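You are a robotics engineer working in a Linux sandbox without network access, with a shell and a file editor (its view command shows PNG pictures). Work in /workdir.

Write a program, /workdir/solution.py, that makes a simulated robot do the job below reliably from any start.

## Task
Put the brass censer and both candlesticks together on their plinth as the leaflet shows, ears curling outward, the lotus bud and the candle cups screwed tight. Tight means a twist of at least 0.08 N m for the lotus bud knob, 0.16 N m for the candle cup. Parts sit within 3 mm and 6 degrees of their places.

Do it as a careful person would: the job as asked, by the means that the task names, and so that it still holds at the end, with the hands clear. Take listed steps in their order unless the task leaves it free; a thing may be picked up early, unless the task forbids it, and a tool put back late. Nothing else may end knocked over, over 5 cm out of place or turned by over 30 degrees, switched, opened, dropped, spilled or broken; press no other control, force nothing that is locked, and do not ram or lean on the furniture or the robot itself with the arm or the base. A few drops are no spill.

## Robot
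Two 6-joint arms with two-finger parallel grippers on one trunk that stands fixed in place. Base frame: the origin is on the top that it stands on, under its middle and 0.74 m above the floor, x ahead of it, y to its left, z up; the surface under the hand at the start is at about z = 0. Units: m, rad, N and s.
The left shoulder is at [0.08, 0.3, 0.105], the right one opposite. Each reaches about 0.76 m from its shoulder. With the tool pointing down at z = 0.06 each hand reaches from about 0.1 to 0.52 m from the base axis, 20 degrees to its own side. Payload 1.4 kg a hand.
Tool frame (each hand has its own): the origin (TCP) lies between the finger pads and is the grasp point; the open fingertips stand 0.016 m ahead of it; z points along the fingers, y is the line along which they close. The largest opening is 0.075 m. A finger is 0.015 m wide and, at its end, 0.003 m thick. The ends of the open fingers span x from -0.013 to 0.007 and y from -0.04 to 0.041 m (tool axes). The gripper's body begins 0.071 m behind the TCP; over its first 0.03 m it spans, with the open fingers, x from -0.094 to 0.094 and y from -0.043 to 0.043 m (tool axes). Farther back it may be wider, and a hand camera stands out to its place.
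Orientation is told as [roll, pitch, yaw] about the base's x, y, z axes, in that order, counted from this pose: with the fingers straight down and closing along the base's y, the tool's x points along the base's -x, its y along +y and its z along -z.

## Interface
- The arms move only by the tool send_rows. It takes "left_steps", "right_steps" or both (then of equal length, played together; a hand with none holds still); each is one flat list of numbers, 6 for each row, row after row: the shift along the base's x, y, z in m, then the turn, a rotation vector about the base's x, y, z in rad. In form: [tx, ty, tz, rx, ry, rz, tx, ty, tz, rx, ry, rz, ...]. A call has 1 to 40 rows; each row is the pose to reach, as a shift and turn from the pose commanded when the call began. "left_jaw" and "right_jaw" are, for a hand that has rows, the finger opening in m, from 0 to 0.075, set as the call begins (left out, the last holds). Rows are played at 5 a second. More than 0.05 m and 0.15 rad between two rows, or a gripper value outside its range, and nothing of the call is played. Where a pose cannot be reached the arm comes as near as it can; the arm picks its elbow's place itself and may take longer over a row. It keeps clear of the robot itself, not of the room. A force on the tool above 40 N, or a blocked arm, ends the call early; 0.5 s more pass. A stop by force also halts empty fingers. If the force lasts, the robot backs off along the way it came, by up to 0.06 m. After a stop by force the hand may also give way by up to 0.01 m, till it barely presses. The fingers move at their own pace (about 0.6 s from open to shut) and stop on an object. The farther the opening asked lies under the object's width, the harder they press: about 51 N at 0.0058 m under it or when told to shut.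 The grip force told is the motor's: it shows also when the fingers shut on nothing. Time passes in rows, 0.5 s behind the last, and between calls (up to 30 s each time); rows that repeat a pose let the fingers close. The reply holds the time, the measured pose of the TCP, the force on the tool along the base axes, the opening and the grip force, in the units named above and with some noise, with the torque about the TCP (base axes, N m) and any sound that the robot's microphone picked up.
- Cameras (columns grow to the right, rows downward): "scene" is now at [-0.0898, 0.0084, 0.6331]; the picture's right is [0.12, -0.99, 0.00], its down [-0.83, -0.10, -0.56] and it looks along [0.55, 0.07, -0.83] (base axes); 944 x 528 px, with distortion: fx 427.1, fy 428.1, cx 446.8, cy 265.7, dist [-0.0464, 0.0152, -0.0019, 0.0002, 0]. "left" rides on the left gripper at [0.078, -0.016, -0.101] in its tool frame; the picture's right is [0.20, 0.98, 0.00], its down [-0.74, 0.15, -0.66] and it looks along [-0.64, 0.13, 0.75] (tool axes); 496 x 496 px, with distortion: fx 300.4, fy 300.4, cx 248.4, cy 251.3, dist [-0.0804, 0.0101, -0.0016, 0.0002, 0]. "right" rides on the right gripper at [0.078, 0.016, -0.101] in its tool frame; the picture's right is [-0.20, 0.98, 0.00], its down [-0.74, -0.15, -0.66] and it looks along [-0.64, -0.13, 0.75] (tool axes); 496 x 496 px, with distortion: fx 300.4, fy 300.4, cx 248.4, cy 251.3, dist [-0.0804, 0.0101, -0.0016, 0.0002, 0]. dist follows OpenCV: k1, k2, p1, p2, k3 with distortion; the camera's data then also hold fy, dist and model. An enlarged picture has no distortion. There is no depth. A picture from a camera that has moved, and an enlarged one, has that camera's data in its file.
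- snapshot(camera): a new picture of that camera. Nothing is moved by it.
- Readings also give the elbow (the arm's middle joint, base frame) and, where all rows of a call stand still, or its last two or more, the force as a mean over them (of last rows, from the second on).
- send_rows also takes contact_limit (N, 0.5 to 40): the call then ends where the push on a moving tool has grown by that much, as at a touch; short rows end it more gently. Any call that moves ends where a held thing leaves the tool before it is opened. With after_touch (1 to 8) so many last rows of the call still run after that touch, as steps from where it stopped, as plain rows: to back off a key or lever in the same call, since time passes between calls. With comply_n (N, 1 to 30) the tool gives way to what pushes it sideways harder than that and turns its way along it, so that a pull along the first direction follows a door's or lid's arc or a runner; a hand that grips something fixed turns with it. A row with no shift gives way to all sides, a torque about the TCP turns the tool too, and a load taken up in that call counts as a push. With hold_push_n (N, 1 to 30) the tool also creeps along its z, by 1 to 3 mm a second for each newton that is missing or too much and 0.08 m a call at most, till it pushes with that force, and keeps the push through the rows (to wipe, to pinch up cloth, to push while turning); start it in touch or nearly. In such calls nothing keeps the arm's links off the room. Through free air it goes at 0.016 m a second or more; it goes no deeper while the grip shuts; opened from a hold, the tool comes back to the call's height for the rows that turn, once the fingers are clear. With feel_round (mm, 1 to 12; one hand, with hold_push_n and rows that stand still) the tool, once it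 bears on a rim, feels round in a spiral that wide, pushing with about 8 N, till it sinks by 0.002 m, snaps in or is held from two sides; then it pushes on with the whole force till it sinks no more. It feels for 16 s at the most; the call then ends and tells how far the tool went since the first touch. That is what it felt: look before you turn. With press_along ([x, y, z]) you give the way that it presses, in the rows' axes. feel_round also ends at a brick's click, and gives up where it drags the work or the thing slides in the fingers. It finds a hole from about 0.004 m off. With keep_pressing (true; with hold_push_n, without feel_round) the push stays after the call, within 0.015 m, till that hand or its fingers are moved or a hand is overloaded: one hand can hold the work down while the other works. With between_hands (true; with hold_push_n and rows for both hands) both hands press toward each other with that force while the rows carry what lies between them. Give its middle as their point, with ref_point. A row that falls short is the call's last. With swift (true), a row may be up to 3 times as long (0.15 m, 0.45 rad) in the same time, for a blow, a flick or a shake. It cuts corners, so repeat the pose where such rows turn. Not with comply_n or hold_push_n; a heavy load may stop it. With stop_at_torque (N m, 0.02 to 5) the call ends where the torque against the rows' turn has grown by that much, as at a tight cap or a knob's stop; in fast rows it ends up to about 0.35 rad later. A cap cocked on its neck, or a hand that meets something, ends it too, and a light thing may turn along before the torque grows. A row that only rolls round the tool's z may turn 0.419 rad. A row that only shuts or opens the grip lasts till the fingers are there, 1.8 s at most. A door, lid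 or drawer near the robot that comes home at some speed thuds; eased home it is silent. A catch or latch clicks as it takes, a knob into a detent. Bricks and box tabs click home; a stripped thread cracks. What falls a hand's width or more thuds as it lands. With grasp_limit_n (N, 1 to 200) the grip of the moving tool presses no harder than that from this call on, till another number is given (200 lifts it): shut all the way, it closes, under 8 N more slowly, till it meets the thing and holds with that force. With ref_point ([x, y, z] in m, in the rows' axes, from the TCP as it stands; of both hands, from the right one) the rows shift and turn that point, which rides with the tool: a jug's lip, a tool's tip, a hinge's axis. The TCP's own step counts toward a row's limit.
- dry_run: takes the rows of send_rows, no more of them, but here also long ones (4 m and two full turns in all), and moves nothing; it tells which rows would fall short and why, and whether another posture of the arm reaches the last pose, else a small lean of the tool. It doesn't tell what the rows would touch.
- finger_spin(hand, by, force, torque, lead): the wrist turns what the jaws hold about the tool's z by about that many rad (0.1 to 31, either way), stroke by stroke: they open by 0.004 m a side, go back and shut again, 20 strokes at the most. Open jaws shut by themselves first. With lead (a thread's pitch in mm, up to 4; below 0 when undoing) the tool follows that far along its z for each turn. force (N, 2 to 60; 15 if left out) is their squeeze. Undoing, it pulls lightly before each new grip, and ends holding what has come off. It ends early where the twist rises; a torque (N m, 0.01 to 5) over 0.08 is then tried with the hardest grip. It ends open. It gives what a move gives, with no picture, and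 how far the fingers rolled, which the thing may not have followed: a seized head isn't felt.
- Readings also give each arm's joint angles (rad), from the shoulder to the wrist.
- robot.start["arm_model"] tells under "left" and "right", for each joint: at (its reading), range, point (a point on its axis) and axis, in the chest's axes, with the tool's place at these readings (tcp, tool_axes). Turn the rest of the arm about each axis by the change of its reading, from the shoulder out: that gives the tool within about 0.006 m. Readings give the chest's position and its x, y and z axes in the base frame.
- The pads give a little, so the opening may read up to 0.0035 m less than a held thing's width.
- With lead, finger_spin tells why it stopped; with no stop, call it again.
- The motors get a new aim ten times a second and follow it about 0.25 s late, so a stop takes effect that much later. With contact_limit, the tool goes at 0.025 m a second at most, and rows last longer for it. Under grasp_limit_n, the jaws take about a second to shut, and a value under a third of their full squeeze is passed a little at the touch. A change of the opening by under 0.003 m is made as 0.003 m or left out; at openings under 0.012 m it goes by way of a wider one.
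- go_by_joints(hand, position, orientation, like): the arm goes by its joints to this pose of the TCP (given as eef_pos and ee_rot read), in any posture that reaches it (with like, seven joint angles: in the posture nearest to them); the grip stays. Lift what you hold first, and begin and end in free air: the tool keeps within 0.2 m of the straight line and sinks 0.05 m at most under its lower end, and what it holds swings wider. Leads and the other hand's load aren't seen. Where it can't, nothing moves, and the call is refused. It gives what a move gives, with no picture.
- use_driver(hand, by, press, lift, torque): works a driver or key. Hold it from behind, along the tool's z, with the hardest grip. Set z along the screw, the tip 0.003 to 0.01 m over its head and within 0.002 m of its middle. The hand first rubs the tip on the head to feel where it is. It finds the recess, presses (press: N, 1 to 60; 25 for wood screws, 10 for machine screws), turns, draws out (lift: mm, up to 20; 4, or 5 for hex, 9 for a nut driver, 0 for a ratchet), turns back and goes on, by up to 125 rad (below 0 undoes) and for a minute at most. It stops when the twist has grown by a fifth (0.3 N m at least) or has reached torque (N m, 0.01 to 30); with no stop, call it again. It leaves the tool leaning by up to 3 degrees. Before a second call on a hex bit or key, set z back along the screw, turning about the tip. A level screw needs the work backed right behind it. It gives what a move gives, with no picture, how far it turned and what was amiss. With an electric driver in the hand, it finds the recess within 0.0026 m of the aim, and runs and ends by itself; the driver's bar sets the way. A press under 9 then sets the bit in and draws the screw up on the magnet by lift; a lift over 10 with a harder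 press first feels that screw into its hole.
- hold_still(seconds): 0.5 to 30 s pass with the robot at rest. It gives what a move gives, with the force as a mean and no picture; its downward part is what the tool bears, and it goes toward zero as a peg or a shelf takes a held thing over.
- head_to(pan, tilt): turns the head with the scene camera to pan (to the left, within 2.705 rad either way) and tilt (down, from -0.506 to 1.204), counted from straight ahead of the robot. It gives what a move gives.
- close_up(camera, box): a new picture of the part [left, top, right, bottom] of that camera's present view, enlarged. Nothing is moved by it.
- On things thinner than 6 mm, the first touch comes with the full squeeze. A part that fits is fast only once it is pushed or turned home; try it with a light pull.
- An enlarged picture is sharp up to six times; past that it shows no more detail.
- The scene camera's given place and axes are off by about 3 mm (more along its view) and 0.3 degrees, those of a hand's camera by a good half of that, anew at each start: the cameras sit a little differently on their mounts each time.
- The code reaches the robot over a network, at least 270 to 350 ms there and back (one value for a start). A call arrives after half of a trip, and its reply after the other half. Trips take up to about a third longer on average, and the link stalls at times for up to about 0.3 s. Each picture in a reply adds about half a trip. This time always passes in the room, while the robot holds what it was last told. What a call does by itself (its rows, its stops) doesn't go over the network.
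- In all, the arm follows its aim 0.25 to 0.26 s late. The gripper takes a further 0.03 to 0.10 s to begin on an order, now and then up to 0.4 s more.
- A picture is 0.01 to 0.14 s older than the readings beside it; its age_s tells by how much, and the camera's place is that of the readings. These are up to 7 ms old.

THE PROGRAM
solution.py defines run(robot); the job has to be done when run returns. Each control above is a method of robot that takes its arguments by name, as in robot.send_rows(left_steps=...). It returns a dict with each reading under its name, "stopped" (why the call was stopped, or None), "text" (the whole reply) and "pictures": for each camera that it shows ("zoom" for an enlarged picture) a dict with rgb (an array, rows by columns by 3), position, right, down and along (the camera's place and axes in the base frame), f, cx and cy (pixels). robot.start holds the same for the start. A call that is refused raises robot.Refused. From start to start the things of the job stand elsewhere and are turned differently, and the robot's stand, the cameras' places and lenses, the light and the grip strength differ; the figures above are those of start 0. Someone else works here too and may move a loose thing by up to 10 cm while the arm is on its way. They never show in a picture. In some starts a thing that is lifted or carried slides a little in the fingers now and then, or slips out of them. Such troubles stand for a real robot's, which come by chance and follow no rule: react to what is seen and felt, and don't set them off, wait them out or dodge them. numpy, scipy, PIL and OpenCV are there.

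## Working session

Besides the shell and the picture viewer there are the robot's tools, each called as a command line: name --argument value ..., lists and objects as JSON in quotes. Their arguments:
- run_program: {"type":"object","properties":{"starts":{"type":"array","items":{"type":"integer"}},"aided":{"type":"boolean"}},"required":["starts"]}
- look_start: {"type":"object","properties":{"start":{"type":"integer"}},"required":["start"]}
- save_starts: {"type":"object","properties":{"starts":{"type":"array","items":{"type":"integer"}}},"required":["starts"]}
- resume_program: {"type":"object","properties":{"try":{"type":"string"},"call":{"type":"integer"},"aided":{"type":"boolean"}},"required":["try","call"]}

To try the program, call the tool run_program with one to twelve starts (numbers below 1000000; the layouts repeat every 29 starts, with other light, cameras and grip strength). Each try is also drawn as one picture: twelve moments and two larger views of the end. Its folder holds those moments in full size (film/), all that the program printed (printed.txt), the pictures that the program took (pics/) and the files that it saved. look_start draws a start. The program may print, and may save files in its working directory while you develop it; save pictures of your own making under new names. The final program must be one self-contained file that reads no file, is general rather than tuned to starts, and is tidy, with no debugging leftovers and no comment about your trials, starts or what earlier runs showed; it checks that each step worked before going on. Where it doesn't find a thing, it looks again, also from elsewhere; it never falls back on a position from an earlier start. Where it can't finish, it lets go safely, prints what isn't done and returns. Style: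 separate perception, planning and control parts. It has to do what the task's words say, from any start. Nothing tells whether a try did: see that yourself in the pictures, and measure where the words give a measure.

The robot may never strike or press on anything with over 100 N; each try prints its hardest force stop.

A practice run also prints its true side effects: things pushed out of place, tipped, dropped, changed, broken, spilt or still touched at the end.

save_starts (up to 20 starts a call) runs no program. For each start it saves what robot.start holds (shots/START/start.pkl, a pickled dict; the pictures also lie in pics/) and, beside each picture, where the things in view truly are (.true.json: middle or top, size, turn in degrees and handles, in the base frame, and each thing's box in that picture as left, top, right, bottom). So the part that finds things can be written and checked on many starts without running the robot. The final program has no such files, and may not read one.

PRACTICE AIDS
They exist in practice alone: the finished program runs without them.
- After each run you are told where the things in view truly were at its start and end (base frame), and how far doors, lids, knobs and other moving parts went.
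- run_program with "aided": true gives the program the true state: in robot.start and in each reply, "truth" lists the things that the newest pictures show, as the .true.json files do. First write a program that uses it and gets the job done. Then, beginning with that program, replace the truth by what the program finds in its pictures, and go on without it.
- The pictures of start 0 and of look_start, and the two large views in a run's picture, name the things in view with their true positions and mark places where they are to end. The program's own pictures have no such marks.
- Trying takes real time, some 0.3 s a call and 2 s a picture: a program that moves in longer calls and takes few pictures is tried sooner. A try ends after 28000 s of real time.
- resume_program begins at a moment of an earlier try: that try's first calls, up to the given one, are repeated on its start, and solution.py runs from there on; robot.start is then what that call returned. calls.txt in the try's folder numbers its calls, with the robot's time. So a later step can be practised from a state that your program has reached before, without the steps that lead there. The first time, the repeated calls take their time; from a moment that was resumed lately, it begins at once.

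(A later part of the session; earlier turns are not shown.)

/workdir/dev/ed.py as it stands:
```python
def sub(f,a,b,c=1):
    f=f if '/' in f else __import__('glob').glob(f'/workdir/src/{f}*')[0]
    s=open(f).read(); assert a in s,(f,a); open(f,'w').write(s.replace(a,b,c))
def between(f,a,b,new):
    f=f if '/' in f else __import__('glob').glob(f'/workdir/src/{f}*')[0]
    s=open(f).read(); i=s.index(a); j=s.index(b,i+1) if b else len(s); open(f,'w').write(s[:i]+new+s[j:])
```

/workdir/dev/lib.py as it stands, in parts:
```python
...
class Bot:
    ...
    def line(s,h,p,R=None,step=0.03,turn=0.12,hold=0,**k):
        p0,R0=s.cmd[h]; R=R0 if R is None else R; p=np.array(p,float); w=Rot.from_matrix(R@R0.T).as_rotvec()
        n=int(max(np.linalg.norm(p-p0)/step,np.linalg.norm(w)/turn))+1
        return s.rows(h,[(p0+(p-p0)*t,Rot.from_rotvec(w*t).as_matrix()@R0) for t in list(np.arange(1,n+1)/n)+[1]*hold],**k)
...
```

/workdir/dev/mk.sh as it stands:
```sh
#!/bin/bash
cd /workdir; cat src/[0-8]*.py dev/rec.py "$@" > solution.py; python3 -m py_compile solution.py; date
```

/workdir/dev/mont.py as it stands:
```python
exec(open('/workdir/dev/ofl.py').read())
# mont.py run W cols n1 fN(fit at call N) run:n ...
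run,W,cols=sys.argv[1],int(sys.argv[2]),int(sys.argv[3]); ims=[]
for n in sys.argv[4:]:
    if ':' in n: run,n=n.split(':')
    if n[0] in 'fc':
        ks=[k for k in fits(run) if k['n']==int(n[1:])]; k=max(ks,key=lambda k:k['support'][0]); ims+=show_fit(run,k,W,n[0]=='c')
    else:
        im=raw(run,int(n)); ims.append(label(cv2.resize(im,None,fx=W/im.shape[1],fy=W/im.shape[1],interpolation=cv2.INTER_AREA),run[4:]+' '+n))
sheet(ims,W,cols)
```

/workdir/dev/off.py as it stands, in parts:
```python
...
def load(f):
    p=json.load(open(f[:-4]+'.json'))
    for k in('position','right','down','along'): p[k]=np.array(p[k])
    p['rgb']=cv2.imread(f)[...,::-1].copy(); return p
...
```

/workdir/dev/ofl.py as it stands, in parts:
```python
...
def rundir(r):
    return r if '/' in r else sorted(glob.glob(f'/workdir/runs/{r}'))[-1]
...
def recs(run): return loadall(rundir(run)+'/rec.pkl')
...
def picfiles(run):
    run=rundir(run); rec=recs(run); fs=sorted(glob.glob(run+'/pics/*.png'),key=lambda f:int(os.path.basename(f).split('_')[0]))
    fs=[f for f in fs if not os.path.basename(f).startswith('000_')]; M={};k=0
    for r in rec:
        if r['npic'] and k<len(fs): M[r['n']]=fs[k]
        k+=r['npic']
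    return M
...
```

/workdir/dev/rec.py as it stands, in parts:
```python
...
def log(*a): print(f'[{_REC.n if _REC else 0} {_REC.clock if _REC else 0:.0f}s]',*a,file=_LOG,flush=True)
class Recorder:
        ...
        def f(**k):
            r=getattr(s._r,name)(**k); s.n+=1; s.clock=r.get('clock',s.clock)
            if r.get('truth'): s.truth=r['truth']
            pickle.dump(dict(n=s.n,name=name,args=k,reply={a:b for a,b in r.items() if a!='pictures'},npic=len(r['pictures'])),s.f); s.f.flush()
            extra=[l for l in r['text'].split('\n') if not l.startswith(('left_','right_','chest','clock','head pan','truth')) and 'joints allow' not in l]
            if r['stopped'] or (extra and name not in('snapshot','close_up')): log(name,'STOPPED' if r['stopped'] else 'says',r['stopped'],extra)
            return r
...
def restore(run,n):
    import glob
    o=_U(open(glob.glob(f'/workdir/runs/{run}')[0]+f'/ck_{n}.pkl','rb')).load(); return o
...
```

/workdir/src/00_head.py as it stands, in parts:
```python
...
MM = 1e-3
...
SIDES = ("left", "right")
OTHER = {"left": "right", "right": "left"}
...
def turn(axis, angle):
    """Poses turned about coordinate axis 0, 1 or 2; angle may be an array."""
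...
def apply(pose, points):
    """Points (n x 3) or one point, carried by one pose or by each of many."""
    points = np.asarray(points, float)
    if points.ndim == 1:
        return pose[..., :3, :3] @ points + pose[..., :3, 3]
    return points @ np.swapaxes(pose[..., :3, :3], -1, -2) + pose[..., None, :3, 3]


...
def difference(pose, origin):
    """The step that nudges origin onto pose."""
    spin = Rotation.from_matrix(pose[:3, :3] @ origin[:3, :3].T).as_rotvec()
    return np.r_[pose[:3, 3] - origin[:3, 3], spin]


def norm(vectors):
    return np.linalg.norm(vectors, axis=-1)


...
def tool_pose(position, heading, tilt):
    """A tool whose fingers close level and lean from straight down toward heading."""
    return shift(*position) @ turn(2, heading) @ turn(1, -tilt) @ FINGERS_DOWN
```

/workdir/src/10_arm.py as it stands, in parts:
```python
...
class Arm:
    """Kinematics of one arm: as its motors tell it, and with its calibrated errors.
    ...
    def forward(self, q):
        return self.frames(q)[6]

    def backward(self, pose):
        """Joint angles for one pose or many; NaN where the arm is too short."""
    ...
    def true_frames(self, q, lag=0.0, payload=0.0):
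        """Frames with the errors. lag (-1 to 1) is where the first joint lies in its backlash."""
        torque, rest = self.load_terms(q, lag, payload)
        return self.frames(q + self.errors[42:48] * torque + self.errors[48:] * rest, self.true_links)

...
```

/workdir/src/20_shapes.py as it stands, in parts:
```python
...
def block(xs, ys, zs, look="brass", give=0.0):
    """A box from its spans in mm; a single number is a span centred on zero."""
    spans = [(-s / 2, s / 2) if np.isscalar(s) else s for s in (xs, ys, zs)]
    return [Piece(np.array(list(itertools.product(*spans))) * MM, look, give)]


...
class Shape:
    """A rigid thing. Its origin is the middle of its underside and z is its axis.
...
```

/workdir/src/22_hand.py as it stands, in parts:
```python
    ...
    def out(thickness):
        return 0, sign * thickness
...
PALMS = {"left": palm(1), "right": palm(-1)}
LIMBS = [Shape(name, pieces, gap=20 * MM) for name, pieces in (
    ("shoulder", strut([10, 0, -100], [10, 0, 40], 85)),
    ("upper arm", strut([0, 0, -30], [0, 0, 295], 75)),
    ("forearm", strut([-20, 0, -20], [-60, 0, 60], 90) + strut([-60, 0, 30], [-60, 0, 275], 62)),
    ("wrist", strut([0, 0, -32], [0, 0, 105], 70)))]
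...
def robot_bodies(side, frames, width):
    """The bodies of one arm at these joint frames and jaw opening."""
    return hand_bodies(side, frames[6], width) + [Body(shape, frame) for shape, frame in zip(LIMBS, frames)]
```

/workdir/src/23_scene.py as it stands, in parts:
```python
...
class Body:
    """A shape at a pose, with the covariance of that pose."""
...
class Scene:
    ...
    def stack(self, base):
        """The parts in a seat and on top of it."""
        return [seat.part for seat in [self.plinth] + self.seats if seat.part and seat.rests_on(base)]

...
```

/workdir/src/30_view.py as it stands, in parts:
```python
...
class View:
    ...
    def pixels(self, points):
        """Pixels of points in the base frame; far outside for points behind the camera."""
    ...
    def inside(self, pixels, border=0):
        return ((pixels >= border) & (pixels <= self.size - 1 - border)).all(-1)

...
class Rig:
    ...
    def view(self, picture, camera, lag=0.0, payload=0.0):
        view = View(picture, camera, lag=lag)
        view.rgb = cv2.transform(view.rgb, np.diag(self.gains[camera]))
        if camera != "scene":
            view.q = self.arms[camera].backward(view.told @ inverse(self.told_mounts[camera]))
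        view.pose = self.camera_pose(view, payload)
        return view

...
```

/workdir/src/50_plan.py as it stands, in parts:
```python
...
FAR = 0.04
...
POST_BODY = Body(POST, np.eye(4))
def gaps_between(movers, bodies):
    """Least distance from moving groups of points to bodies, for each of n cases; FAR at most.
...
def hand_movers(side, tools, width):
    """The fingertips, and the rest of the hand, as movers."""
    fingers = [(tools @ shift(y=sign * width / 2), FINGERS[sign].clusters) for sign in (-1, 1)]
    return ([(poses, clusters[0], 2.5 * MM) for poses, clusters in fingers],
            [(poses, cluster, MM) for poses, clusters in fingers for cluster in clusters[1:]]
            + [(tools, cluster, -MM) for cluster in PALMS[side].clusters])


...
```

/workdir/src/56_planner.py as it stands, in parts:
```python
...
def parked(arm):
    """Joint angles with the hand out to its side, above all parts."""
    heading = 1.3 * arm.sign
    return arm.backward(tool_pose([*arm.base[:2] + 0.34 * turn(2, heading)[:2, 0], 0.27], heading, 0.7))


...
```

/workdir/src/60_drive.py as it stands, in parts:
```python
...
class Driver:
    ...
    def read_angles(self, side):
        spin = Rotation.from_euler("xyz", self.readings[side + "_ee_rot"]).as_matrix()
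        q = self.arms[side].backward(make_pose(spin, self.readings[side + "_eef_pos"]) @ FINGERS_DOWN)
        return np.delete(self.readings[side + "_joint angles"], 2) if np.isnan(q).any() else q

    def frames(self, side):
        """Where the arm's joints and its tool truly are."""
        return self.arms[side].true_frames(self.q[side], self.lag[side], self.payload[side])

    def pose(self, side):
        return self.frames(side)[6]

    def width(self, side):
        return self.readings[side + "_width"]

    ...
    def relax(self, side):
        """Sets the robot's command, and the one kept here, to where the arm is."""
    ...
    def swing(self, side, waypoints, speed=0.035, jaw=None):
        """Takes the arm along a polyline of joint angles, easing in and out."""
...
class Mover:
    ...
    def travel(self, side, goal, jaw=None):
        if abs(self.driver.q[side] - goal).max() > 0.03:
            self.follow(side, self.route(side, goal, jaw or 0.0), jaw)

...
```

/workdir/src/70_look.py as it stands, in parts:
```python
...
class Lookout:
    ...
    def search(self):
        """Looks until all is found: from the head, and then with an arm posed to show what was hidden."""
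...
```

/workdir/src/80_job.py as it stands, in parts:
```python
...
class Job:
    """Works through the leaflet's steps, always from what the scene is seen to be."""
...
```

View /tmp/m.png

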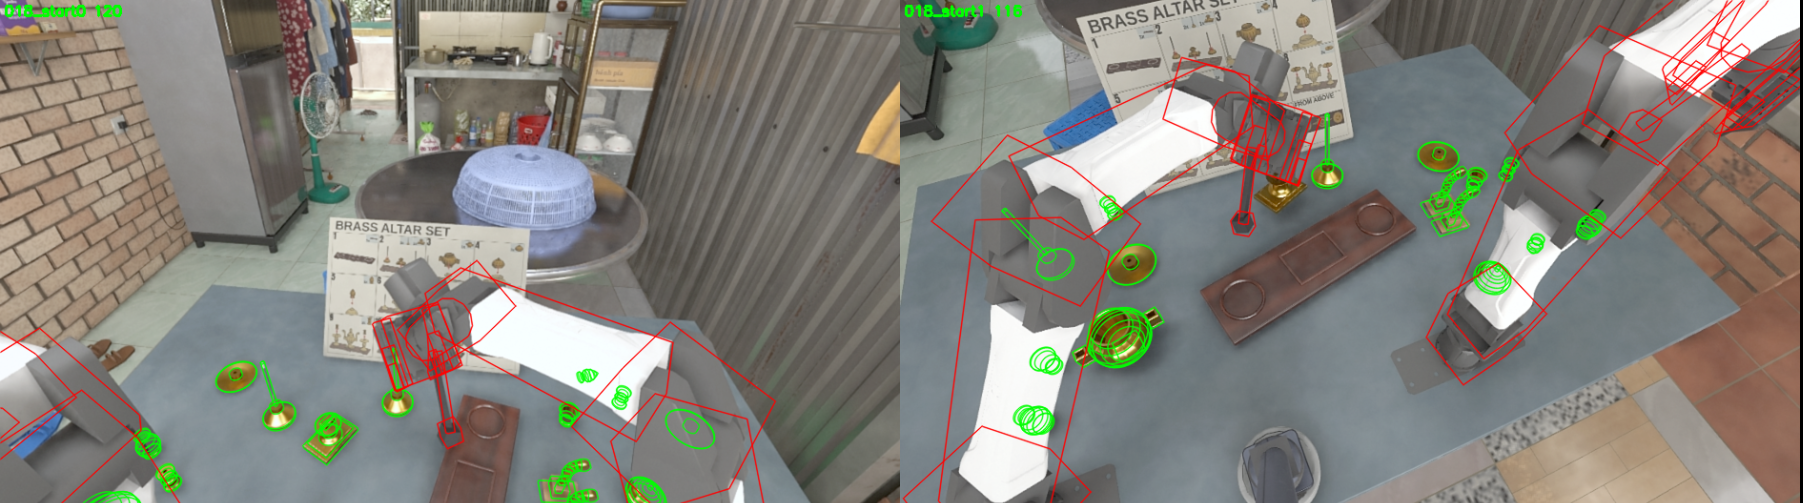

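```bash
cd /workdir && cat > dev/carve.py <<'E'
exec(open('/workdir/dev/ofl.py').read())
G={0:((-.08,.1),(-.08,.08),(-.11,.07)),1:((-.08,.08),(-.08,.08),(-.06,.33)),2:((-.13,.07),(-.08,.08),(-.07,.31)),3:((-.13,.09),(-.08,.08),(-.06,.14)),4:((-.1,.09),(-.08,.08),(-.07,.12))}
c=0.004
grid={k:np.stack(np.meshgrid(*[np.arange(a,b+1e-9,c) for a,b in g],indexing='ij'),-1) for k,g in G.items()}
cnt={(s,k):np.zeros(grid[k].shape[:3],np.int16) for k in G for s in SIDES}
N=0
for run in sys.argv[1:]:
    job=restore(run,min(int(f.split('_')[-1][:-4]) for f in glob.glob(rundir(run)+'/ck_*'))); d=job.driver; M=picfiles(run); last=None
    for r in recs(run):
        if 'left_eef_pos' in r['reply']: d.readings=r['reply']
        if r['n'] not in M or r['n']<5 or r['args'].get('camera','scene')!='scene' or r['name']=='head_to': continue
        q={s:d.read_angles(s) for s in SIDES}; key=np.r_[q['left'],q['right'],[r['name']=='snapshot'],d.readings['head pan, tilt']]
        if last is not None and abs(key-last).max()<0.05: continue
        last=key; v=d.rig.view(load(M[r['n']]),'scene'); rgb=cv2.GaussianBlur(v.rgb.astype(np.float32),(0,0),1.2); R_,G_,B_=np.moveaxis(rgb,-1,0)
        bg=((B_-R_>0.055*(B_+R_))&(B_>60)&(B_<200))|((R_-B_>0.13*(B_+R_))&(R_>60))
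        bg=cv2.erode(bg.astype(np.uint8),np.ones((3,3),np.uint8)); N+=1
        for s in SIDES:
            fr=d.arms[s].true_frames(q[s])
            for k in G:
                px=v.pixels(apply(fr[k],grid[k].reshape(-1,3))); ok=v.inside(px); u=px[ok].round().astype(int)
                h=np.zeros(len(px),np.int16); h[ok]=bg[u[:,1],u[:,0]]; cnt[s,k]+=h.reshape(grid[k].shape[:3])
print(N); pickle.dump((G,c,cnt),open('/tmp/carve.pkl','wb'))
E
cat > dev/carve_show.py <<'E'
exec(open('/workdir/dev/ofl.py').read())
G,c,cnt=pickle.load(open('/tmp/carve.pkl','rb')); ims=[]; S=8
from scipy.ndimage import binary_opening
for k,g in G.items():
    occ=binary_opening(cnt['left',k]+cnt['right',k]<2,np.ones((2,2,2)))
    for ax,(a,b) in ((1,(0,2)),(0,(1,2))):
        im=(np.clip(occ.sum(ax)*14,0,200)+50*occ.any(ax)).astype(np.uint8).T[::-1]; im=cv2.resize(np.dstack([im]*3),None,fx=S,fy=S,interpolation=cv2.INTER_NEAREST)
        def px(u,w): return (int((u-g[a][0])/c*S+S/2),int(im.shape[0]-(w-g[b][0])/c*S-S/2))
        for t in np.arange(-0.12,0.33,0.04):
            cv2.line(im,px(t,-1),px(t,1),(0,90,90),1); cv2.line(im,px(-1,t),px(1,t),(0,90,90),1)
            cv2.putText(im,str(round(t*1000)),(px(t,0)[0]-10,12),0,0.4,(255,255,0),1); cv2.putText(im,str(round(t*1000)),(0,px(0,t)[1]),0,0.4,(255,255,0),1)
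        for p in (LIMBS[k].pieces if k<len(LIMBS) else []):
            P=np.array([px(*q[[a,b]]) for q in p.corners],np.int32); cv2.polylines(im,[cv2.convexHull(P)],True,(255,0,0),1)
        ims.append(im)
def row(ims):
    H=max(i.shape[0] for i in ims); return np.hstack([np.pad(i,((0,H-i.shape[0]),(0,6),(0,0))) for i in ims])
a,b=row(ims[2:6]),row(ims[:2]+ims[6:8]); W=max(a.shape[1],b.shape[1])
cv2.imwrite('/tmp/m.png',np.vstack([np.pad(x,((0,0),(0,W-x.shape[1]),(0,0))) for x in (a,b)])[...,::-1])
E
time python3 dev/carve.py 018_start0 018_start1 017_start0 017_start1 && python3 dev/carve_show.py
```

```text
526
real	0m59.672s
user	1m53.668s
sys	0m2.919s
```

View /tmp/m.png

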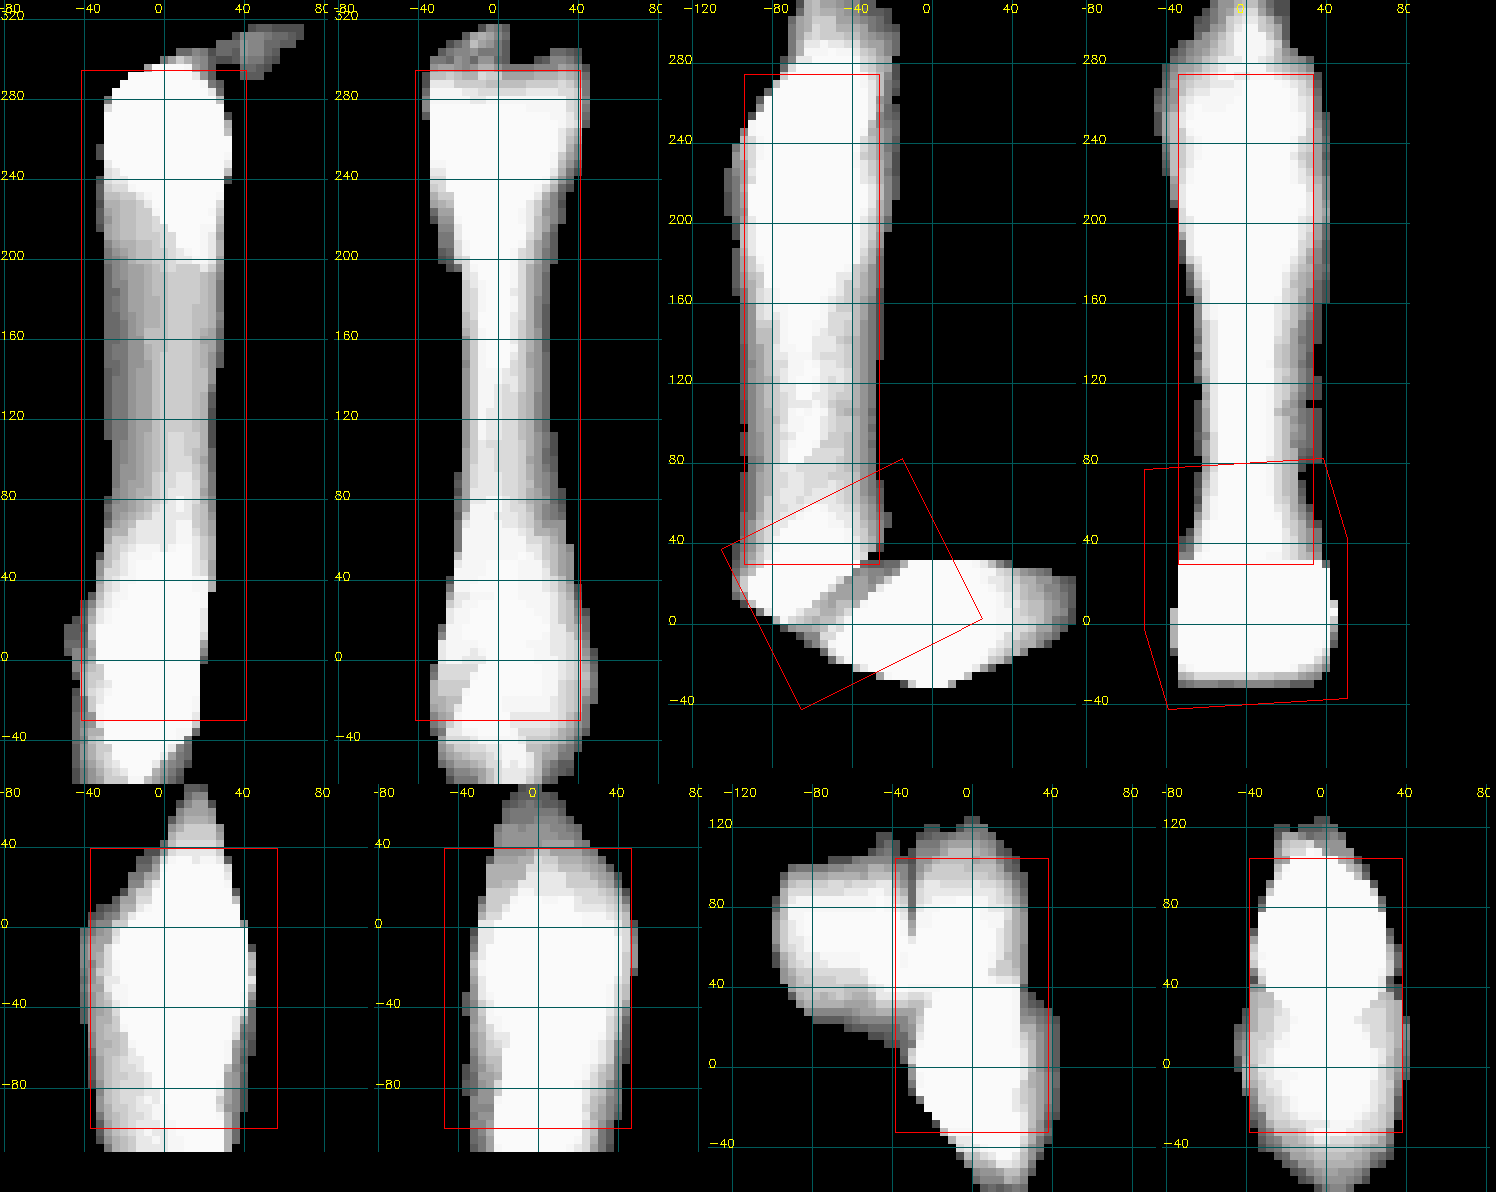

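```bash
cd /workdir && python3 - <<'E'
exec(open('/workdir/dev/ed.py').read())
between('22','LIMBS = [','def hand_bodies','''LIMBS = [Shape(name, sum((block(*spans, "robot", None) for spans in boxes), []), gap=20 * MM) for name, boxes in (
    ("shoulder", [((-35, 52), 80, (-105, 35))]),
    ("upper arm", [(66, 80, (-33, 60)), (60, 54, (60, 215)), (68, 84, (215, 298))]),
    ("forearm", [((-75, 35), 84, (-33, 35)), ((-98, -24), 64, (0, 180)), ((-96, -24), 74, (180, 278))]),
    ("wrist", [((-33, 32), 74, (-32, 108)), ((-97, -33), 66, (38, 106))]))]


''')
E
grep -h "out of reach" runs/018_start1/log.txt | head -2 | cut -c1-420
cat > dev/selfc.py <<'E'
def run(robot):
    robot=Recorder(robot); job=Job(robot); d=job.driver; rng=np.random.default_rng(1); out=[]
    for side, arm in d.arms.items():
        place = d.pose(side)[:2, 3]
        d.swing(side, [arm.backward(tool_pose([*place, *way[:1]], 0, way[1])) for way in ((0.165, 0.15), (0.23, 0.6))]); d.relax(side)
        job.mover.travel(side, parked(arm))
    def trial(side,q,tag,other):
        arm=d.arms[side]; path=np.linspace(d.command[side],q,7)[1:-1]; path=np.r_[path,np.linspace(path[-1],q,7)[1:]]
        o=arm.forward(d.command[side])
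        try: t=robot._r.dry_run(**{side+'_steps':np.ravel([difference(p,o) for p in arm.forward(path)]).tolist()})['text']
        except robot.Refused as e: t='REFUSED '+str(e)
        out.append((tag,side,path,t,d.q[OTHER[side]].copy(),d.width(side),d.width(OTHER[side]))); pickle.dump(out,open('selfc.pkl','wb'))
    side='left'; arm=d.arms[side]
    job.mover.travel(side, arm.backward(tool_pose([0.33,0.3,0.23],0,0.6)),0.05)
    q=rng.uniform([-1.5,-1.2,1.2,-0.5,0.5,-1.9],[1.5,1.4,3,1.5,2.6,1.9],(60000,6)); T=arm.forward(q)
    q=q[(T[:,2,3]>0.0)&(T[:,2,3]<0.2)&(T[:,2,2]<-0.4)&(norm(T[:,:2,3]-arm.base[:2])<0.2)&(T[:,0,3]>0.03)][:1500]
    fr=arm.frames(q); g=gaps_between(sum(hand_movers(side,fr[6],0.05),[]),[Body(LIMBS[j],fr[j]) for j in(0,1)])
    for x in q[(g>-0.005)&(g<0.035)][:150]: trial(side,x,'own',None)
    q=rng.uniform([0.8,-1.0,0.5,-0.5,0.5,-1.9],[2.2,1.4,3,1.5,2.6,1.9],(60000,6)); T=arm.forward(q)
    q=q[(T[:,2,3]>0.02)&(T[:,2,3]<0.2)&(T[:,2,2]<-0.4)&(T[:,0,3]>0.08)&(T[:,0,3]<0.2)][:3000]
    fr=arm.frames(q); g=gaps_between(sum(hand_movers(side,fr[6],0.05),[])+[(fr[j],c,0) for j in(2,3) for c in LIMBS[j].clusters],[POST_BODY])
    for x in q[(g>0)&(g<0.035)][:80]: trial(side,x,'post',None)
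    R=d.arms['right']
    for tool in (tool_pose([0.33,-0.02,0.28],0.9,1.0),tool_pose([0.33,-0.02,0.25],0.9,0.7)@turn(2,1.2)):
        job.mover.travel('right',R.backward(tool),0.01)
        q=rng.uniform([0.3,-0.7,0.9,-0.6,0.5,-1.8],[1.4,0.6,2.4,1.4,2.6,1.8],(200000,6)); T=arm.forward(q)
        q=q[norm(T[:,:3,3]-tool[:3,3])<0.06][:1500]; fr=arm.frames(q)
        g=gaps_between(sum(hand_movers(side,fr[6],0.05),[]),robot_bodies('right',R.frames(d.q['right']),d.width('right')))
        for x in q[(g>0.002)&(g<0.03)][:70]: trial(side,x,'other',None)
    log(len(out))
E
dev/mk.sh dev/selfc.py; python3 dev/mont.py 018_start0 700 2 1246 1247 1249 1250 1251 2>&1 | tail -1; awk -F'[][ ]' '$2>=1245 && $2<=1256' runs/018_start0/log.txt | cut -c1-120 | head; sed -n 1244,1256p runs/018_start0/calls.txt
```

```text
[853 1048s] send_rows says None ["right hand out of reach, approached as far as the arm can: row 2 (row 2: the arm would meet the robot's body; short by 0.004 m and 0.0 rad)"]
[854 1050s] TROUBLE the right arm was stopped: out of reach
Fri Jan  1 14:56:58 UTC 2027
KeyError: 1246
[1245 1550s]    inspect censer lid [-0.  -0.1  0.1 -1.  -0.6 -1.3] 0.82 [(66, 0.82)] | censer bowl [-0.  -0.1  0.3 -0.  
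[1245 1550s]   SEAT censer lid [ 0.1 -0.2  1.2]
[1245 1550s] CHECKPOINT 1245 
[1245 1550s] MOVE lotus bud [0.267 0.102 0.013] left 0 60 1.0 (True, array([ 0.263, -0.021,  0.168]))
[1247 1555s]   scan scene [(' bud', 1.0, 0.73)]
[1248 1555s]   scan left [(' ear', 0.58, 0.52)]
[1251 1560s]    locate lotus bud [-0.7 -1.8 -1.6  6.8  1.9 -0.2] 0.86 [(156, 0.86)]
[1252 1562s] send_rows says None ['the left forearm leant on something, up to 4 N']
[1253 1564s] send_rows says None ['the left forearm leant on something, up to 14 N']
[1254 1567s] send_rows STOPPED stopped in row 9 (left hand): the arm was blocked (forearm on something outside); the com
1244 1550.7 s close_up
1245 1551.2 s close_up
1246 1554.9 s send_rows
1247 1555.2 s snapshot
1248 1555.7 s snapshot
1249 1560.1 s send_rows
1250 1560.4 s close_up
1251 1560.8 s close_up
1252 1562.5 s send_rows
1253 1564.1 s send_rows
1254 1567.2 s send_rows
1255 1568.2 s go_by_joints
1256 1569.5 s send_rows
```

run_program --starts '[0]' --aided true

```text
start 0: the program ran to its end; ended at 147 s after 379 calls; force stops 0; side effects: none; picture: runs/019_start0/film.png
truly, at the start (base frame, m): altar plinth middle [0.258, -0.02, 0.013], turned -12.0 degrees; censer stand middle [0.333, 0.228, 0.028], turned -26.0 degrees; censer bowl middle [0.136, 0.492, 0.038], turned 87.0 degrees; censer ear middle [0.241, -0.176, 0.048], turned -89.0 degrees; censer ear middle [0.286, -0.176, 0.048], turned -89.0 degrees; censer lid middle [0.286, -0.295, 0.022], turned 179.0 degrees; candlestick foot middle [0.364, 0.338, 0.074], turned -110.0 degrees; fluted stem middle [0.266, 0.534, 0.025], turned 1.0 degrees; drip pan middle [0.442, 0.466, 0.008], turned 101.0 degrees; candlestick foot middle [0.422, 0.123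, 0.074], turned 23.0 degrees; drip pan middle [0.424, -0.419, 0.008], turned 66.0 degrees; plain neck middle [0.47, -0.305, 0.019], turned 178.0 degrees; lotus bud knob middle [0.526, -0.255, 0.013], turned 107.0 degrees; candle cup middle [0.182, 0.21, 0.017], turned 177.0 degrees; candle cup middle [0.419, -0.195, 0.017], turned -109.0 degrees; ear block middle [0.264, -0.166, 0.013], turned -89.0 degrees
truly, at the end (base frame, m): altar plinth middle [0.258, -0.02, 0.013], turned -12.0 degrees; censer stand middle [0.333, 0.228, 0.028], turned -26.0 degrees; censer bowl middle [0.136, 0.492, 0.038], turned 87.0 degrees; censer ear middle [0.241, -0.176, 0.048], turned -89.0 degrees; censer ear middle [0.286, -0.176, 0.048], turned -89.0 degrees; censer lid middle [0.286, -0.295, 0.022], turned 179.0 degrees; candlestick foot middle [0.364, 0.338, 0.074], turned -110.0 degrees; fluted stem middle [0.266, 0.534, 0.025], turned 1.0 degrees; drip pan middle [0.442, 0.466, 0.008], turned 101.0 degrees; plain neck middle [0.219, 0.461, 0.019], turned -104.0 degrees; candlestick foot middle [0.422, 0.123, 0.074], turned 23.0 degrees; drip pan middle [0.424, -0.419, 0.008], turned 66.0 degrees; plain neck middle [0.47, -0.305, 0.019], turned 178.0 degrees; lotus bud knob middle [0.526, -0.255, 0.013], turned 107.0 degrees; candle cup middle [0.182, 0.21, 0.017], turned 177.0 degrees; candle cup middle [0.419, -0.195, 0.017], turned -109.0 degrees
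```

```bash
cd /workdir && python3 - <<'E'
import pickle,collections,re
o=pickle.load(open('runs/019_start0/selfc.pkl','rb'))
c=collections.Counter((t[0],re.sub(r'[\d.\-]+','#',t[3])[:230]) for t in o)
for k,v in c.most_common(12): print(v,k)
print([t[3] for t in o if 'meet' in t[3]][0])
E
python3 dev/mont.py 018_start0 700 2 1247 1250
```

```text
138 ('other', 'every row is in reach')
102 ('own', 'every row is in reach')
65 ('post', 'every row is in reach')
8 ('own', "left hand would fall short: row # (row #: the arm would meet the robot's body; short by # m and # rad; no clear posture reaches the last pose from here; it does with the tool turned by [#, #, #] rad about the base axes)")
7 ('own', "left hand would fall short: row #, # (row #: the arm would meet the robot's body; short by # m and # rad; no clear posture reaches the last pose from here; it does with the tool turned by [#, #, #] rad about the base axes)")
6 ('own', "left hand would fall short: row #, #, # (row #: the arm would meet the robot's body; short by # m and # rad; no clear posture reaches the last pose from here; it does with the tool turned by [#, #, #] rad about the base axes)")
5 ('own', "left hand would fall short: row #, #, #, #, #, #, # (row #: the arm would meet the robot's body; short by # m and # rad; no clear posture reaches the last pose from here)")
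5 ('own', "left hand would fall short: row #, #, #, #, # (row #: the arm would meet the robot's body; short by # m and # rad; no clear posture reaches the last pose from here; it does with the tool turned by [#, #, #] rad about the base axes")
3 ('own', "left hand would fall short: row #, #, #, # (row #: the arm would meet the robot's body; short by # m and # rad; no clear posture reaches the last pose from here; it does with the tool turned by [#, #, #] rad about the base axes)")
3 ('own', "left hand would fall short: row #, # (row #: the arm would meet the robot's body; short by # m and # rad; no clear posture reaches the last pose from here)")
3 ('own', "left hand would fall short: row #, #, #, #, #, # (row #: the arm would meet the robot's body; short by # m and # rad; no clear posture reaches the last pose from here; it does with the tool turned by [#, #, #] rad about the base a")
3 ('post', "left hand would fall short: row #, #, #, #, #, #, # (row #: the arm would meet the robot's body; short by # m and # rad; no clear posture reaches the last pose from here)")
left hand would fall short: row 5, 6, 7, 8, 9, 10, 11 (row 5: the arm would meet the robot's body; short by 0.033 m and 0.105 rad; no clear posture reaches the last pose from here)
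```

View /tmp/m.png

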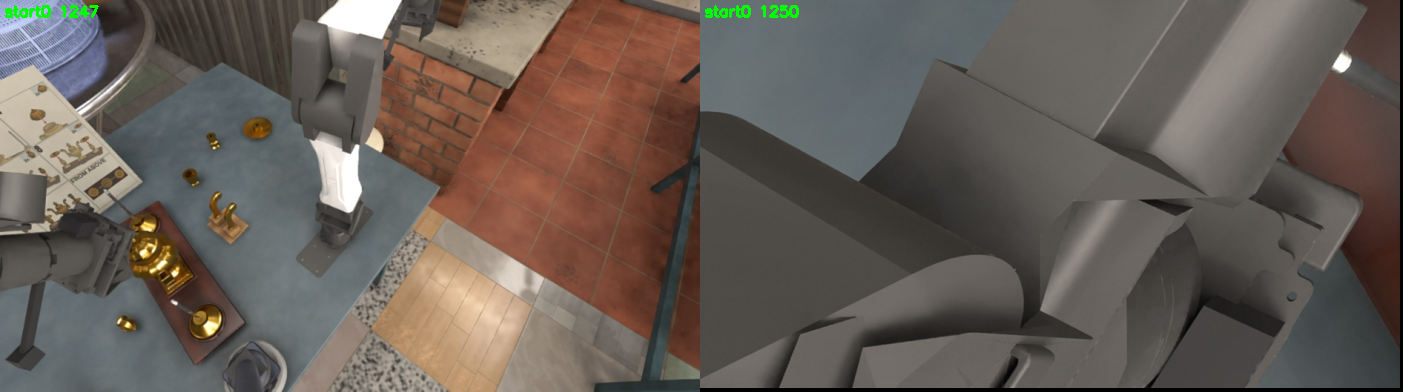

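```bash
cd /workdir && cat > /tmp/t6.py <<'E'
exec(open('/workdir/dev/ofl.py').read())
import re
o=pickle.load(open('/workdir/runs/019_start0/selfc.pkl','rb')); arm=Arm('left'); FAR=0.08
for tag in('own','post','other'):
    Q=[];Y=[]
    for t,side,path,text,qo,w,wo in o:
        if t!=tag: continue
        m=re.search(r'fall short: row ([\d, ]+)',text); bad=[int(x) for x in m.group(1).split(',')] if m else []
        if m and 'meet' not in text: print(text[:150]); continue
        first=bad[0]-1 if bad else len(path)
        for i in range(max(first-2,0),min(first+1,len(path))): Q.append(path[i]); Y.append(i==first)
    Q=np.array(Q);Y=np.array(Y); fr=arm.frames(Q); tips,hand=hand_movers('left',fr[6],w)
    P=[(fr[6],c,0) for c in PALMS['left'].clusters]
    groups={'tips':tips,'fing':hand[:4],'palm':P[:1],'motor':P[1:2],'cam':P[2:3],'strut':P[3:],'wrist':[(fr[3],c,0) for c in LIMBS[3].clusters],'fore':[(fr[2],c,0) for c in LIMBS[2].clusters],'upper':[(fr[1],c,0) for c in LIMBS[1].clusters]}
    if tag=='other': continue
    T={'sh':[Body(LIMBS[0],fr[0])],'up':[Body(LIMBS[1],fr[1])]} if tag=='own' else {'post':[POST_BODY]}
    F={(a,b):gaps_between(m,B)/MM for a,m in groups.items() for b,B in T.items() if not(tag=='own' and a in('fore','upper'))}
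    print(tag,len(Y),Y.sum(),'min ok gap',{k:round(v[~Y].min()) for k,v in F.items()})
    slack=np.array([v-min(v[~Y].min(),30) for v in F.values()]); keys=list(F)
    for i in np.flatnonzero(Y)[np.argsort(-np.array(list(F.values())).min(0)[Y])][:14]:
        j=np.argsort([v[i] for v in F.values()])[:3]; print('  ',[(keys[k],round(F[keys[k]][i])) for k in j],Q[i].round(1),apply(fr[6][i],[0.078,-0.016,-0.101]).round(3))
E
python3 /tmp/t6.py
```

```text
own 348 48 min ok gap {('tips', 'sh'): 1, ('tips', 'up'): 2, ('fing', 'sh'): -5, ('fing', 'up'): 1, ('palm', 'sh'): -4, ('palm', 'up'): 0, ('motor', 'sh'): 4, ('motor', 'up'): 5, ('cam', 'sh'): -3, ('cam', 'up'): 0, ('strut', 'sh'): 3, ('strut', 'up'): 2, ('wrist', 'sh'): 1, ('wrist', 'up'): 5}
   [(('cam', 'up'), 29), (('cam', 'sh'), 32), (('fing', 'up'), 33)] [ 1.   0.   2.4  1.1  1.1 -1.1] [0.171 0.254 0.084]
   [(('tips', 'sh'), 19), (('cam', 'up'), 22), (('tips', 'up'), 23)] [-1.2 -0.1  2.3  1.4  1.9  0.6] [0.144 0.35  0.173]
   [(('fing', 'sh'), 17), (('tips', 'sh'), 17), (('fing', 'up'), 22)] [ 1.1  0.1  2.6  1.   2.  -1.2] [0.218 0.249 0.132]
   [(('fing', 'sh'), 16), (('tips', 'sh'), 21), (('tips', 'up'), 25)] [-1.4 -0.9  2.3  1.4  1.9  1.8] [0.161 0.42  0.215]
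   [(('fing', 'sh'), 14), (('palm', 'sh'), 21), (('fing', 'up'), 21)] [-0.4  0.1  2.6  1.1  2.2 -0.8] [0.102 0.424 0.164]
   [(('cam', 'up'), 14), (('fing', 'sh'), 17), (('tips', 'sh'), 19)] [-1.1 -0.2  2.3  1.5  2.   0.7] [0.138 0.331 0.165]
   [(('tips', 'sh'), 13), (('tips', 'up'), 24), (('fing', 'up'), 27)] [ 0.9  0.3  2.2  1.4  1.5 -0.9] [0.198 0.259 0.15 ]
   [(('palm', 'sh'), 11), (('fing', 'sh'), 12), (('palm', 'up'), 13)] [-0.2  0.2  2.6  1.1  2.5 -0.4] [0.105 0.385 0.173]
   [(('fing', 'sh'), 8), (('fing', 'up'), 10), (('palm', 'sh'), 19)] [ 1.4 -0.1  2.4  1.5  2.1 -1.3] [0.207 0.202 0.22 ]
   [(('cam', 'sh'), 7), (('cam', 'up'), 7), (('strut', 'up'), 20)] [0.4 0.1 2.4 1.1 2.4 0.5] [0.134 0.263 0.089]
   [(('cam', 'up'), 5), (('cam', 'sh'), 13), (('strut', 'up'), 19)] [-1.4  0.   2.3  1.2  1.2 -0.4] [0.07  0.377 0.154]
   [(('tips', 'sh'), 5), (('fing', 'sh'), 14), (('fing', 'up'), 21)] [-1.3  0.2  2.4  1.3  1.  -1.6] [0.014 0.422 0.057]
   [(('cam', 'up'), 5), (('strut', 'up'), 19), (('tips', 'up'), 26)] [ 0.9 -0.6  2.3  1.4  1.5 -0.2] [0.063 0.29  0.206]
   [(('cam', 'up'), 5), (('strut', 'up'), 17), (('tips', 'up'), 23)] [ 0.7 -0.7  2.3  1.4  1.8 -0.1] [0.061 0.302 0.211]
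left hand would fall short: row 7, 8, 9, 10, 11 (row 7: joint 6 at its end (1 is at the shoulder); short by 0.006 m and 2.269 rad; another posture of 
left hand would fall short: row 5, 6, 7, 8, 9, 10, 11 (row 5: joint 6 at its end (1 is at the shoulder); short by 0.017 m and 1.92 rad; no clear postu
post 169 13 min ok gap {('tips', 'post'): 11, ('fing', 'post'): 1, ('palm', 'post'): 4, ('motor', 'post'): 8, ('cam', 'post'): 4, ('strut', 'post'): 12, ('wrist', 'post'): 0, ('fore', 'post'): 0, ('upper', 'post'): 16}
   [(('tips', 'post'), 80), (('fing', 'post'), 80), (('palm', 'post'), 80)] [ 1.   0.1  2.4  1.2  1.8 -0.1] [0.1   0.243 0.161]
   [(('wrist', 'post'), 63), (('fore', 'post'), 65), (('motor', 'post'), 73)] [ 1.2 -0.3  2.4  1.2  1.8  0.3] [0.038 0.246 0.16 ]
   [(('wrist', 'post'), 60), (('fore', 'post'), 60), (('motor', 'post'), 64)] [ 1.2 -0.1  2.4  1.1  2.2  0.5] [0.075 0.225 0.115]
   [(('wrist', 'post'), 57), (('fore', 'post'), 64), (('motor', 'post'), 72)] [ 1.2 -0.4  2.4  1.1  2.  -0.2] [0.107 0.276 0.174]
   [(('wrist', 'post'), 33), (('fing', 'post'), 42), (('palm', 'post'), 42)] [ 1.4 -0.7  2.8  0.2  2.  -0.3] [0.12  0.207 0.063]
   [(('wrist', 'post'), 29), (('fing', 'post'), 49), (('palm', 'post'), 51)] [ 1.7 -0.8  2.7  0.6  2.5  0.4] [0.062 0.202 0.067]
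   [(('tips', 'post'), 27), (('fing', 'post'), 33), (('palm', 'post'), 44)] [ 1.1 -0.8  2.8  0.2  1.1 -0. ] [0.069 0.189 0.067]
   [(('fing', 'post'), 13), (('wrist', 'post'), 20), (('palm', 'post'), 24)] [ 1.6 -0.6  2.8  0.3  1.9 -1.9] [0.194 0.124 0.156]
   [(('wrist', 'post'), 8), (('fore', 'post'), 42), (('motor', 'post'), 53)] [ 1.7 -0.4  2.4  1.3  2.3  0.5] [0.038 0.259 0.147]
   [(('wrist', 'post'), 0), (('fore', 'post'), 0), (('palm', 'post'), 42)] [ 1.9 -0.1  2.4  1.4  2.2 -0.2] [0.082 0.244 0.215]
   [(('wrist', 'post'), 0), (('fore', 'post'), 0), (('motor', 'post'), 37)] [ 1.8  0.1  2.5  1.3  1.9 -1.5] [0.154 0.121 0.136]
   [(('wrist', 'post'), 0), (('palm', 'post'), 18), (('fing', 'post'), 21)] [ 1.8 -0.5  2.7  0.6  2.2 -0.3] [0.1   0.229 0.096]
   [(('wrist', 'post'), 0), (('fore', 'post'), 8), (('motor', 'post'), 41)] [ 1.6 -0.1  2.5  0.9  2.3  0.3] [0.072 0.246 0.096]
```

```bash
cd /workdir && cat > /tmp/t6.py <<'E'
exec(open('/workdir/dev/ofl.py').read())
import re
o=pickle.load(open('/workdir/runs/019_start0/selfc.pkl','rb')); arm=Arm('left'); FAR=0.08
def feats(Q,w):
    fr=arm.frames(Q); tips,hand=hand_movers('left',fr[6],w); P=[(fr[6],c,0) for c in PALMS['left'].clusters]
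    groups={'tips':tips,'fing':hand[:4],'palm':P[:1],'motor':P[1:2],'cam':P[2:3],'strut':P[3:]}
    return {(a,b):gaps_between(m,[Body(LIMBS[j],fr[j])])/MM for a,m in groups.items() for b,j in(('sh',0),('up',1))}
ok=[]
for t,side,path,text,qo,w,wo in o:
    if t!='own': continue
    m=re.search(r'fall short: row ([\d, ]+)',text); bad=[int(x) for x in m.group(1).split(',')] if m else []
    F=feats(path,w); g=np.min(list(F.values()),0)
    if not bad: ok.append(g.min()); continue
    i=bad[0]-1
    if i>=6:
        k=min(F,key=lambda k:F[k][i]); print(i,k,g[i-1:i+1].round(),re.search(r'short by ([\d.]+)',text).group(1),apply(arm.forward(path[i]),[0,0,0]).round(3),path[i].round(1))
print(np.histogram(ok,np.arange(-8,40,4)))
R={r['n']:r for r in recs('018_start1')}; arm=Arm('right')
for n in(853,863):
    q=np.delete(R[n]['reply']['right_joint angles'],2)[None]; fr=arm.frames(q); tips,hand=hand_movers('right',fr[6],0.075)
    print(q,[round(gaps_between([m],[Body(LIMBS[j],fr[j]) for j in(0,1)])[0]/MM) for m in tips+hand])
E
python3 /tmp/t6.py
```

```text
6 ('fing', 'sh') [-4. -4.] 0.007 [0.157 0.317 0.095] [-0.7 -1.   2.5  1.4  1.  -1.1]
7 ('cam', 'sh') [ 0. -2.] 0.005 [0.236 0.246 0.071] [ 0.9 -0.6  2.6  0.8  2.1 -0.3]
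9 ('fing', 'sh') [17. 14.] 0.009 [0.082 0.445 0.038] [-0.4  0.1  2.6  1.1  2.2 -0.8]
6 ('fing', 'sh') [ 0. -6.] 0.007 [0.161 0.257 0.103] [-0.6 -0.6  2.5  1.4  1.   0.2]
8 ('cam', 'up') [0. 0.] 0.01 [0.09  0.426 0.097] [-1.1 -0.8  2.4  1.2  1.8  0.3]
9 ('fing', 'up') [3. 1.] 0.01 [0.098 0.223 0.034] [ 1.1 -0.4  2.5  1.2  1.8  0.8]
9 ('fing', 'sh') [5. 3.] 0.011 [0.122 0.481 0.051] [-0.3 -0.2  2.7  0.9  2.4 -1.7]
7 ('cam', 'sh') [-1. -0.] 0.006 [0.174 0.142 0.077] [ 0.8 -0.9  2.7  0.7  1.4  0.2]
8 ('cam', 'sh') [11.  7.] 0.003 [0.22  0.346 0.041] [0.4 0.1 2.4 1.1 2.4 0.5]
10 ('fing', 'sh') [-1. -4.] 0.005 [0.145 0.218 0.08 ] [ 0.2 -0.8  2.5  1.3  1.5  1.4]
9 ('fing', 'up') [1. 1.] 0.006 [0.217 0.299 0.087] [ 0.4 -1.1  2.6  1.1  1.6 -1.8]
6 ('cam', 'sh') [-2. -2.] 0.008 [0.147 0.474 0.096] [-0.4 -0.7  2.6  0.8  2.4 -0.3]
9 ('cam', 'sh') [-3. -3.] 0.004 [0.143 0.155 0.093] [ 0.7 -0.8  2.5  1.   1.  -0.8]
6 ('cam', 'up') [3. 0.] 0.003 [0.211 0.234 0.081] [-0.3 -0.2  2.4  1.1  0.8 -0.2]
8 ('tips', 'sh') [8. 5.] 0.006 [0.123 0.369 0.014] [-1.3  0.2  2.4  1.3  1.  -1.6]
6 ('cam', 'up') [0. 0.] 0.008 [0.17  0.22  0.036] [-0.4  0.2  2.6  1.   0.8 -0. ]
6 ('cam', 'up') [0. 0.] 0.004 [0.167 0.282 0.04 ] [ 0.9  0.2  2.4  1.2  1.9 -0.2]
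8 ('cam', 'up') [10.  5.] 0.005 [0.132 0.402 0.045] [-1.4  0.   2.3  1.2  1.2 -0.4]
9 ('fing', 'up') [1. 1.] 0.006 [0.183 0.328 0.055] [-0.8 -0.6  2.6  1.2  0.9 -1.5]
10 ('cam', 'sh') [-0. -2.] 0.007 [0.124 0.141 0.066] [ 0.8 -0.7  2.6  0.9  0.9 -0.8]
8 ('cam', 'up') [15. 14.] 0.003 [0.057 0.393 0.087] [-1.1 -0.2  2.3  1.5  2.   0.7]
9 ('palm', 'sh') [ 0. -0.] 0.008 [0.145 0.181 0.056] [ 1.4 -1.1  2.7  1.1  2.2  1.7]
10 ('cam', 'sh') [4. 2.] 0.007 [0.216 0.294 0.028] [-0.5 -0.4  2.6  0.9  0.8 -1.1]
10 ('fing', 'sh') [13.  8.] 0.001 [0.19  0.24  0.098] [ 1.4 -0.1  2.4  1.5  2.1 -1.3]
10 ('cam', 'up') [0. 0.] 0.007 [0.132 0.279 0.054] [-0.3  0.1  2.4  1.4  1.1 -0.8]
10 ('palm', 'sh') [13. 11.] 0.006 [0.087 0.452 0.065] [-0.2  0.2  2.6  1.1  2.5 -0.4]
10 ('fing', 'up') [11.  3.] 0.003 [0.16  0.409 0.063] [ 0.  -0.3  2.5  1.2  2.  -1.4]
7 ('cam', 'up') [7. 5.] 0.004 [0.151 0.264 0.127] [ 0.7 -0.7  2.3  1.4  1.8 -0.1]
9 ('tips', 'sh') [19. 13.] 0.003 [0.134 0.244 0.039] [ 0.9  0.3  2.2  1.4  1.5 -0.9]
8 ('tips', 'sh') [25. 19.] 0.009 [0.065 0.397 0.083] [-1.2 -0.1  2.3  1.4  1.9  0.6]
9 ('cam', 'up') [31. 29.] 0.011 [0.097 0.18  0.009] [ 1.   0.   2.4  1.1  1.1 -1.1]
10 ('fing', 'sh') [1. 0.] 0.007 [0.193 0.272 0.036] [ 1.1 -0.5  2.7  1.1  1.9 -1.5]
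10 ('fing', 'sh') [20. 16.] 0.007 [0.056 0.425 0.14 ] [-1.4 -0.9  2.3  1.4  1.9  1.8]
9 ('cam', 'up') [4. 2.] 0.003 [0.146 0.361 0.022] [-1.3  0.2  2.4  1.2  1.  -0.9]
(array([ 0,  5, 14,  5, 12, 11, 14, 15,  8, 10,  8]), array([-8, -4,  0,  4,  8, 12, 16, 20, 24, 28, 32, 36]))
[[-0.826 -0.621  2.531  1.058  1.759  0.641]] [25, 65, 13, 10, 54, 51, 18, 53, 17, 14]
[[-0.627 -0.487  2.496  1.22   1.979  1.672]] [18, 80, 8, 8, 80, 80, 20, 49, 80, 73]
```

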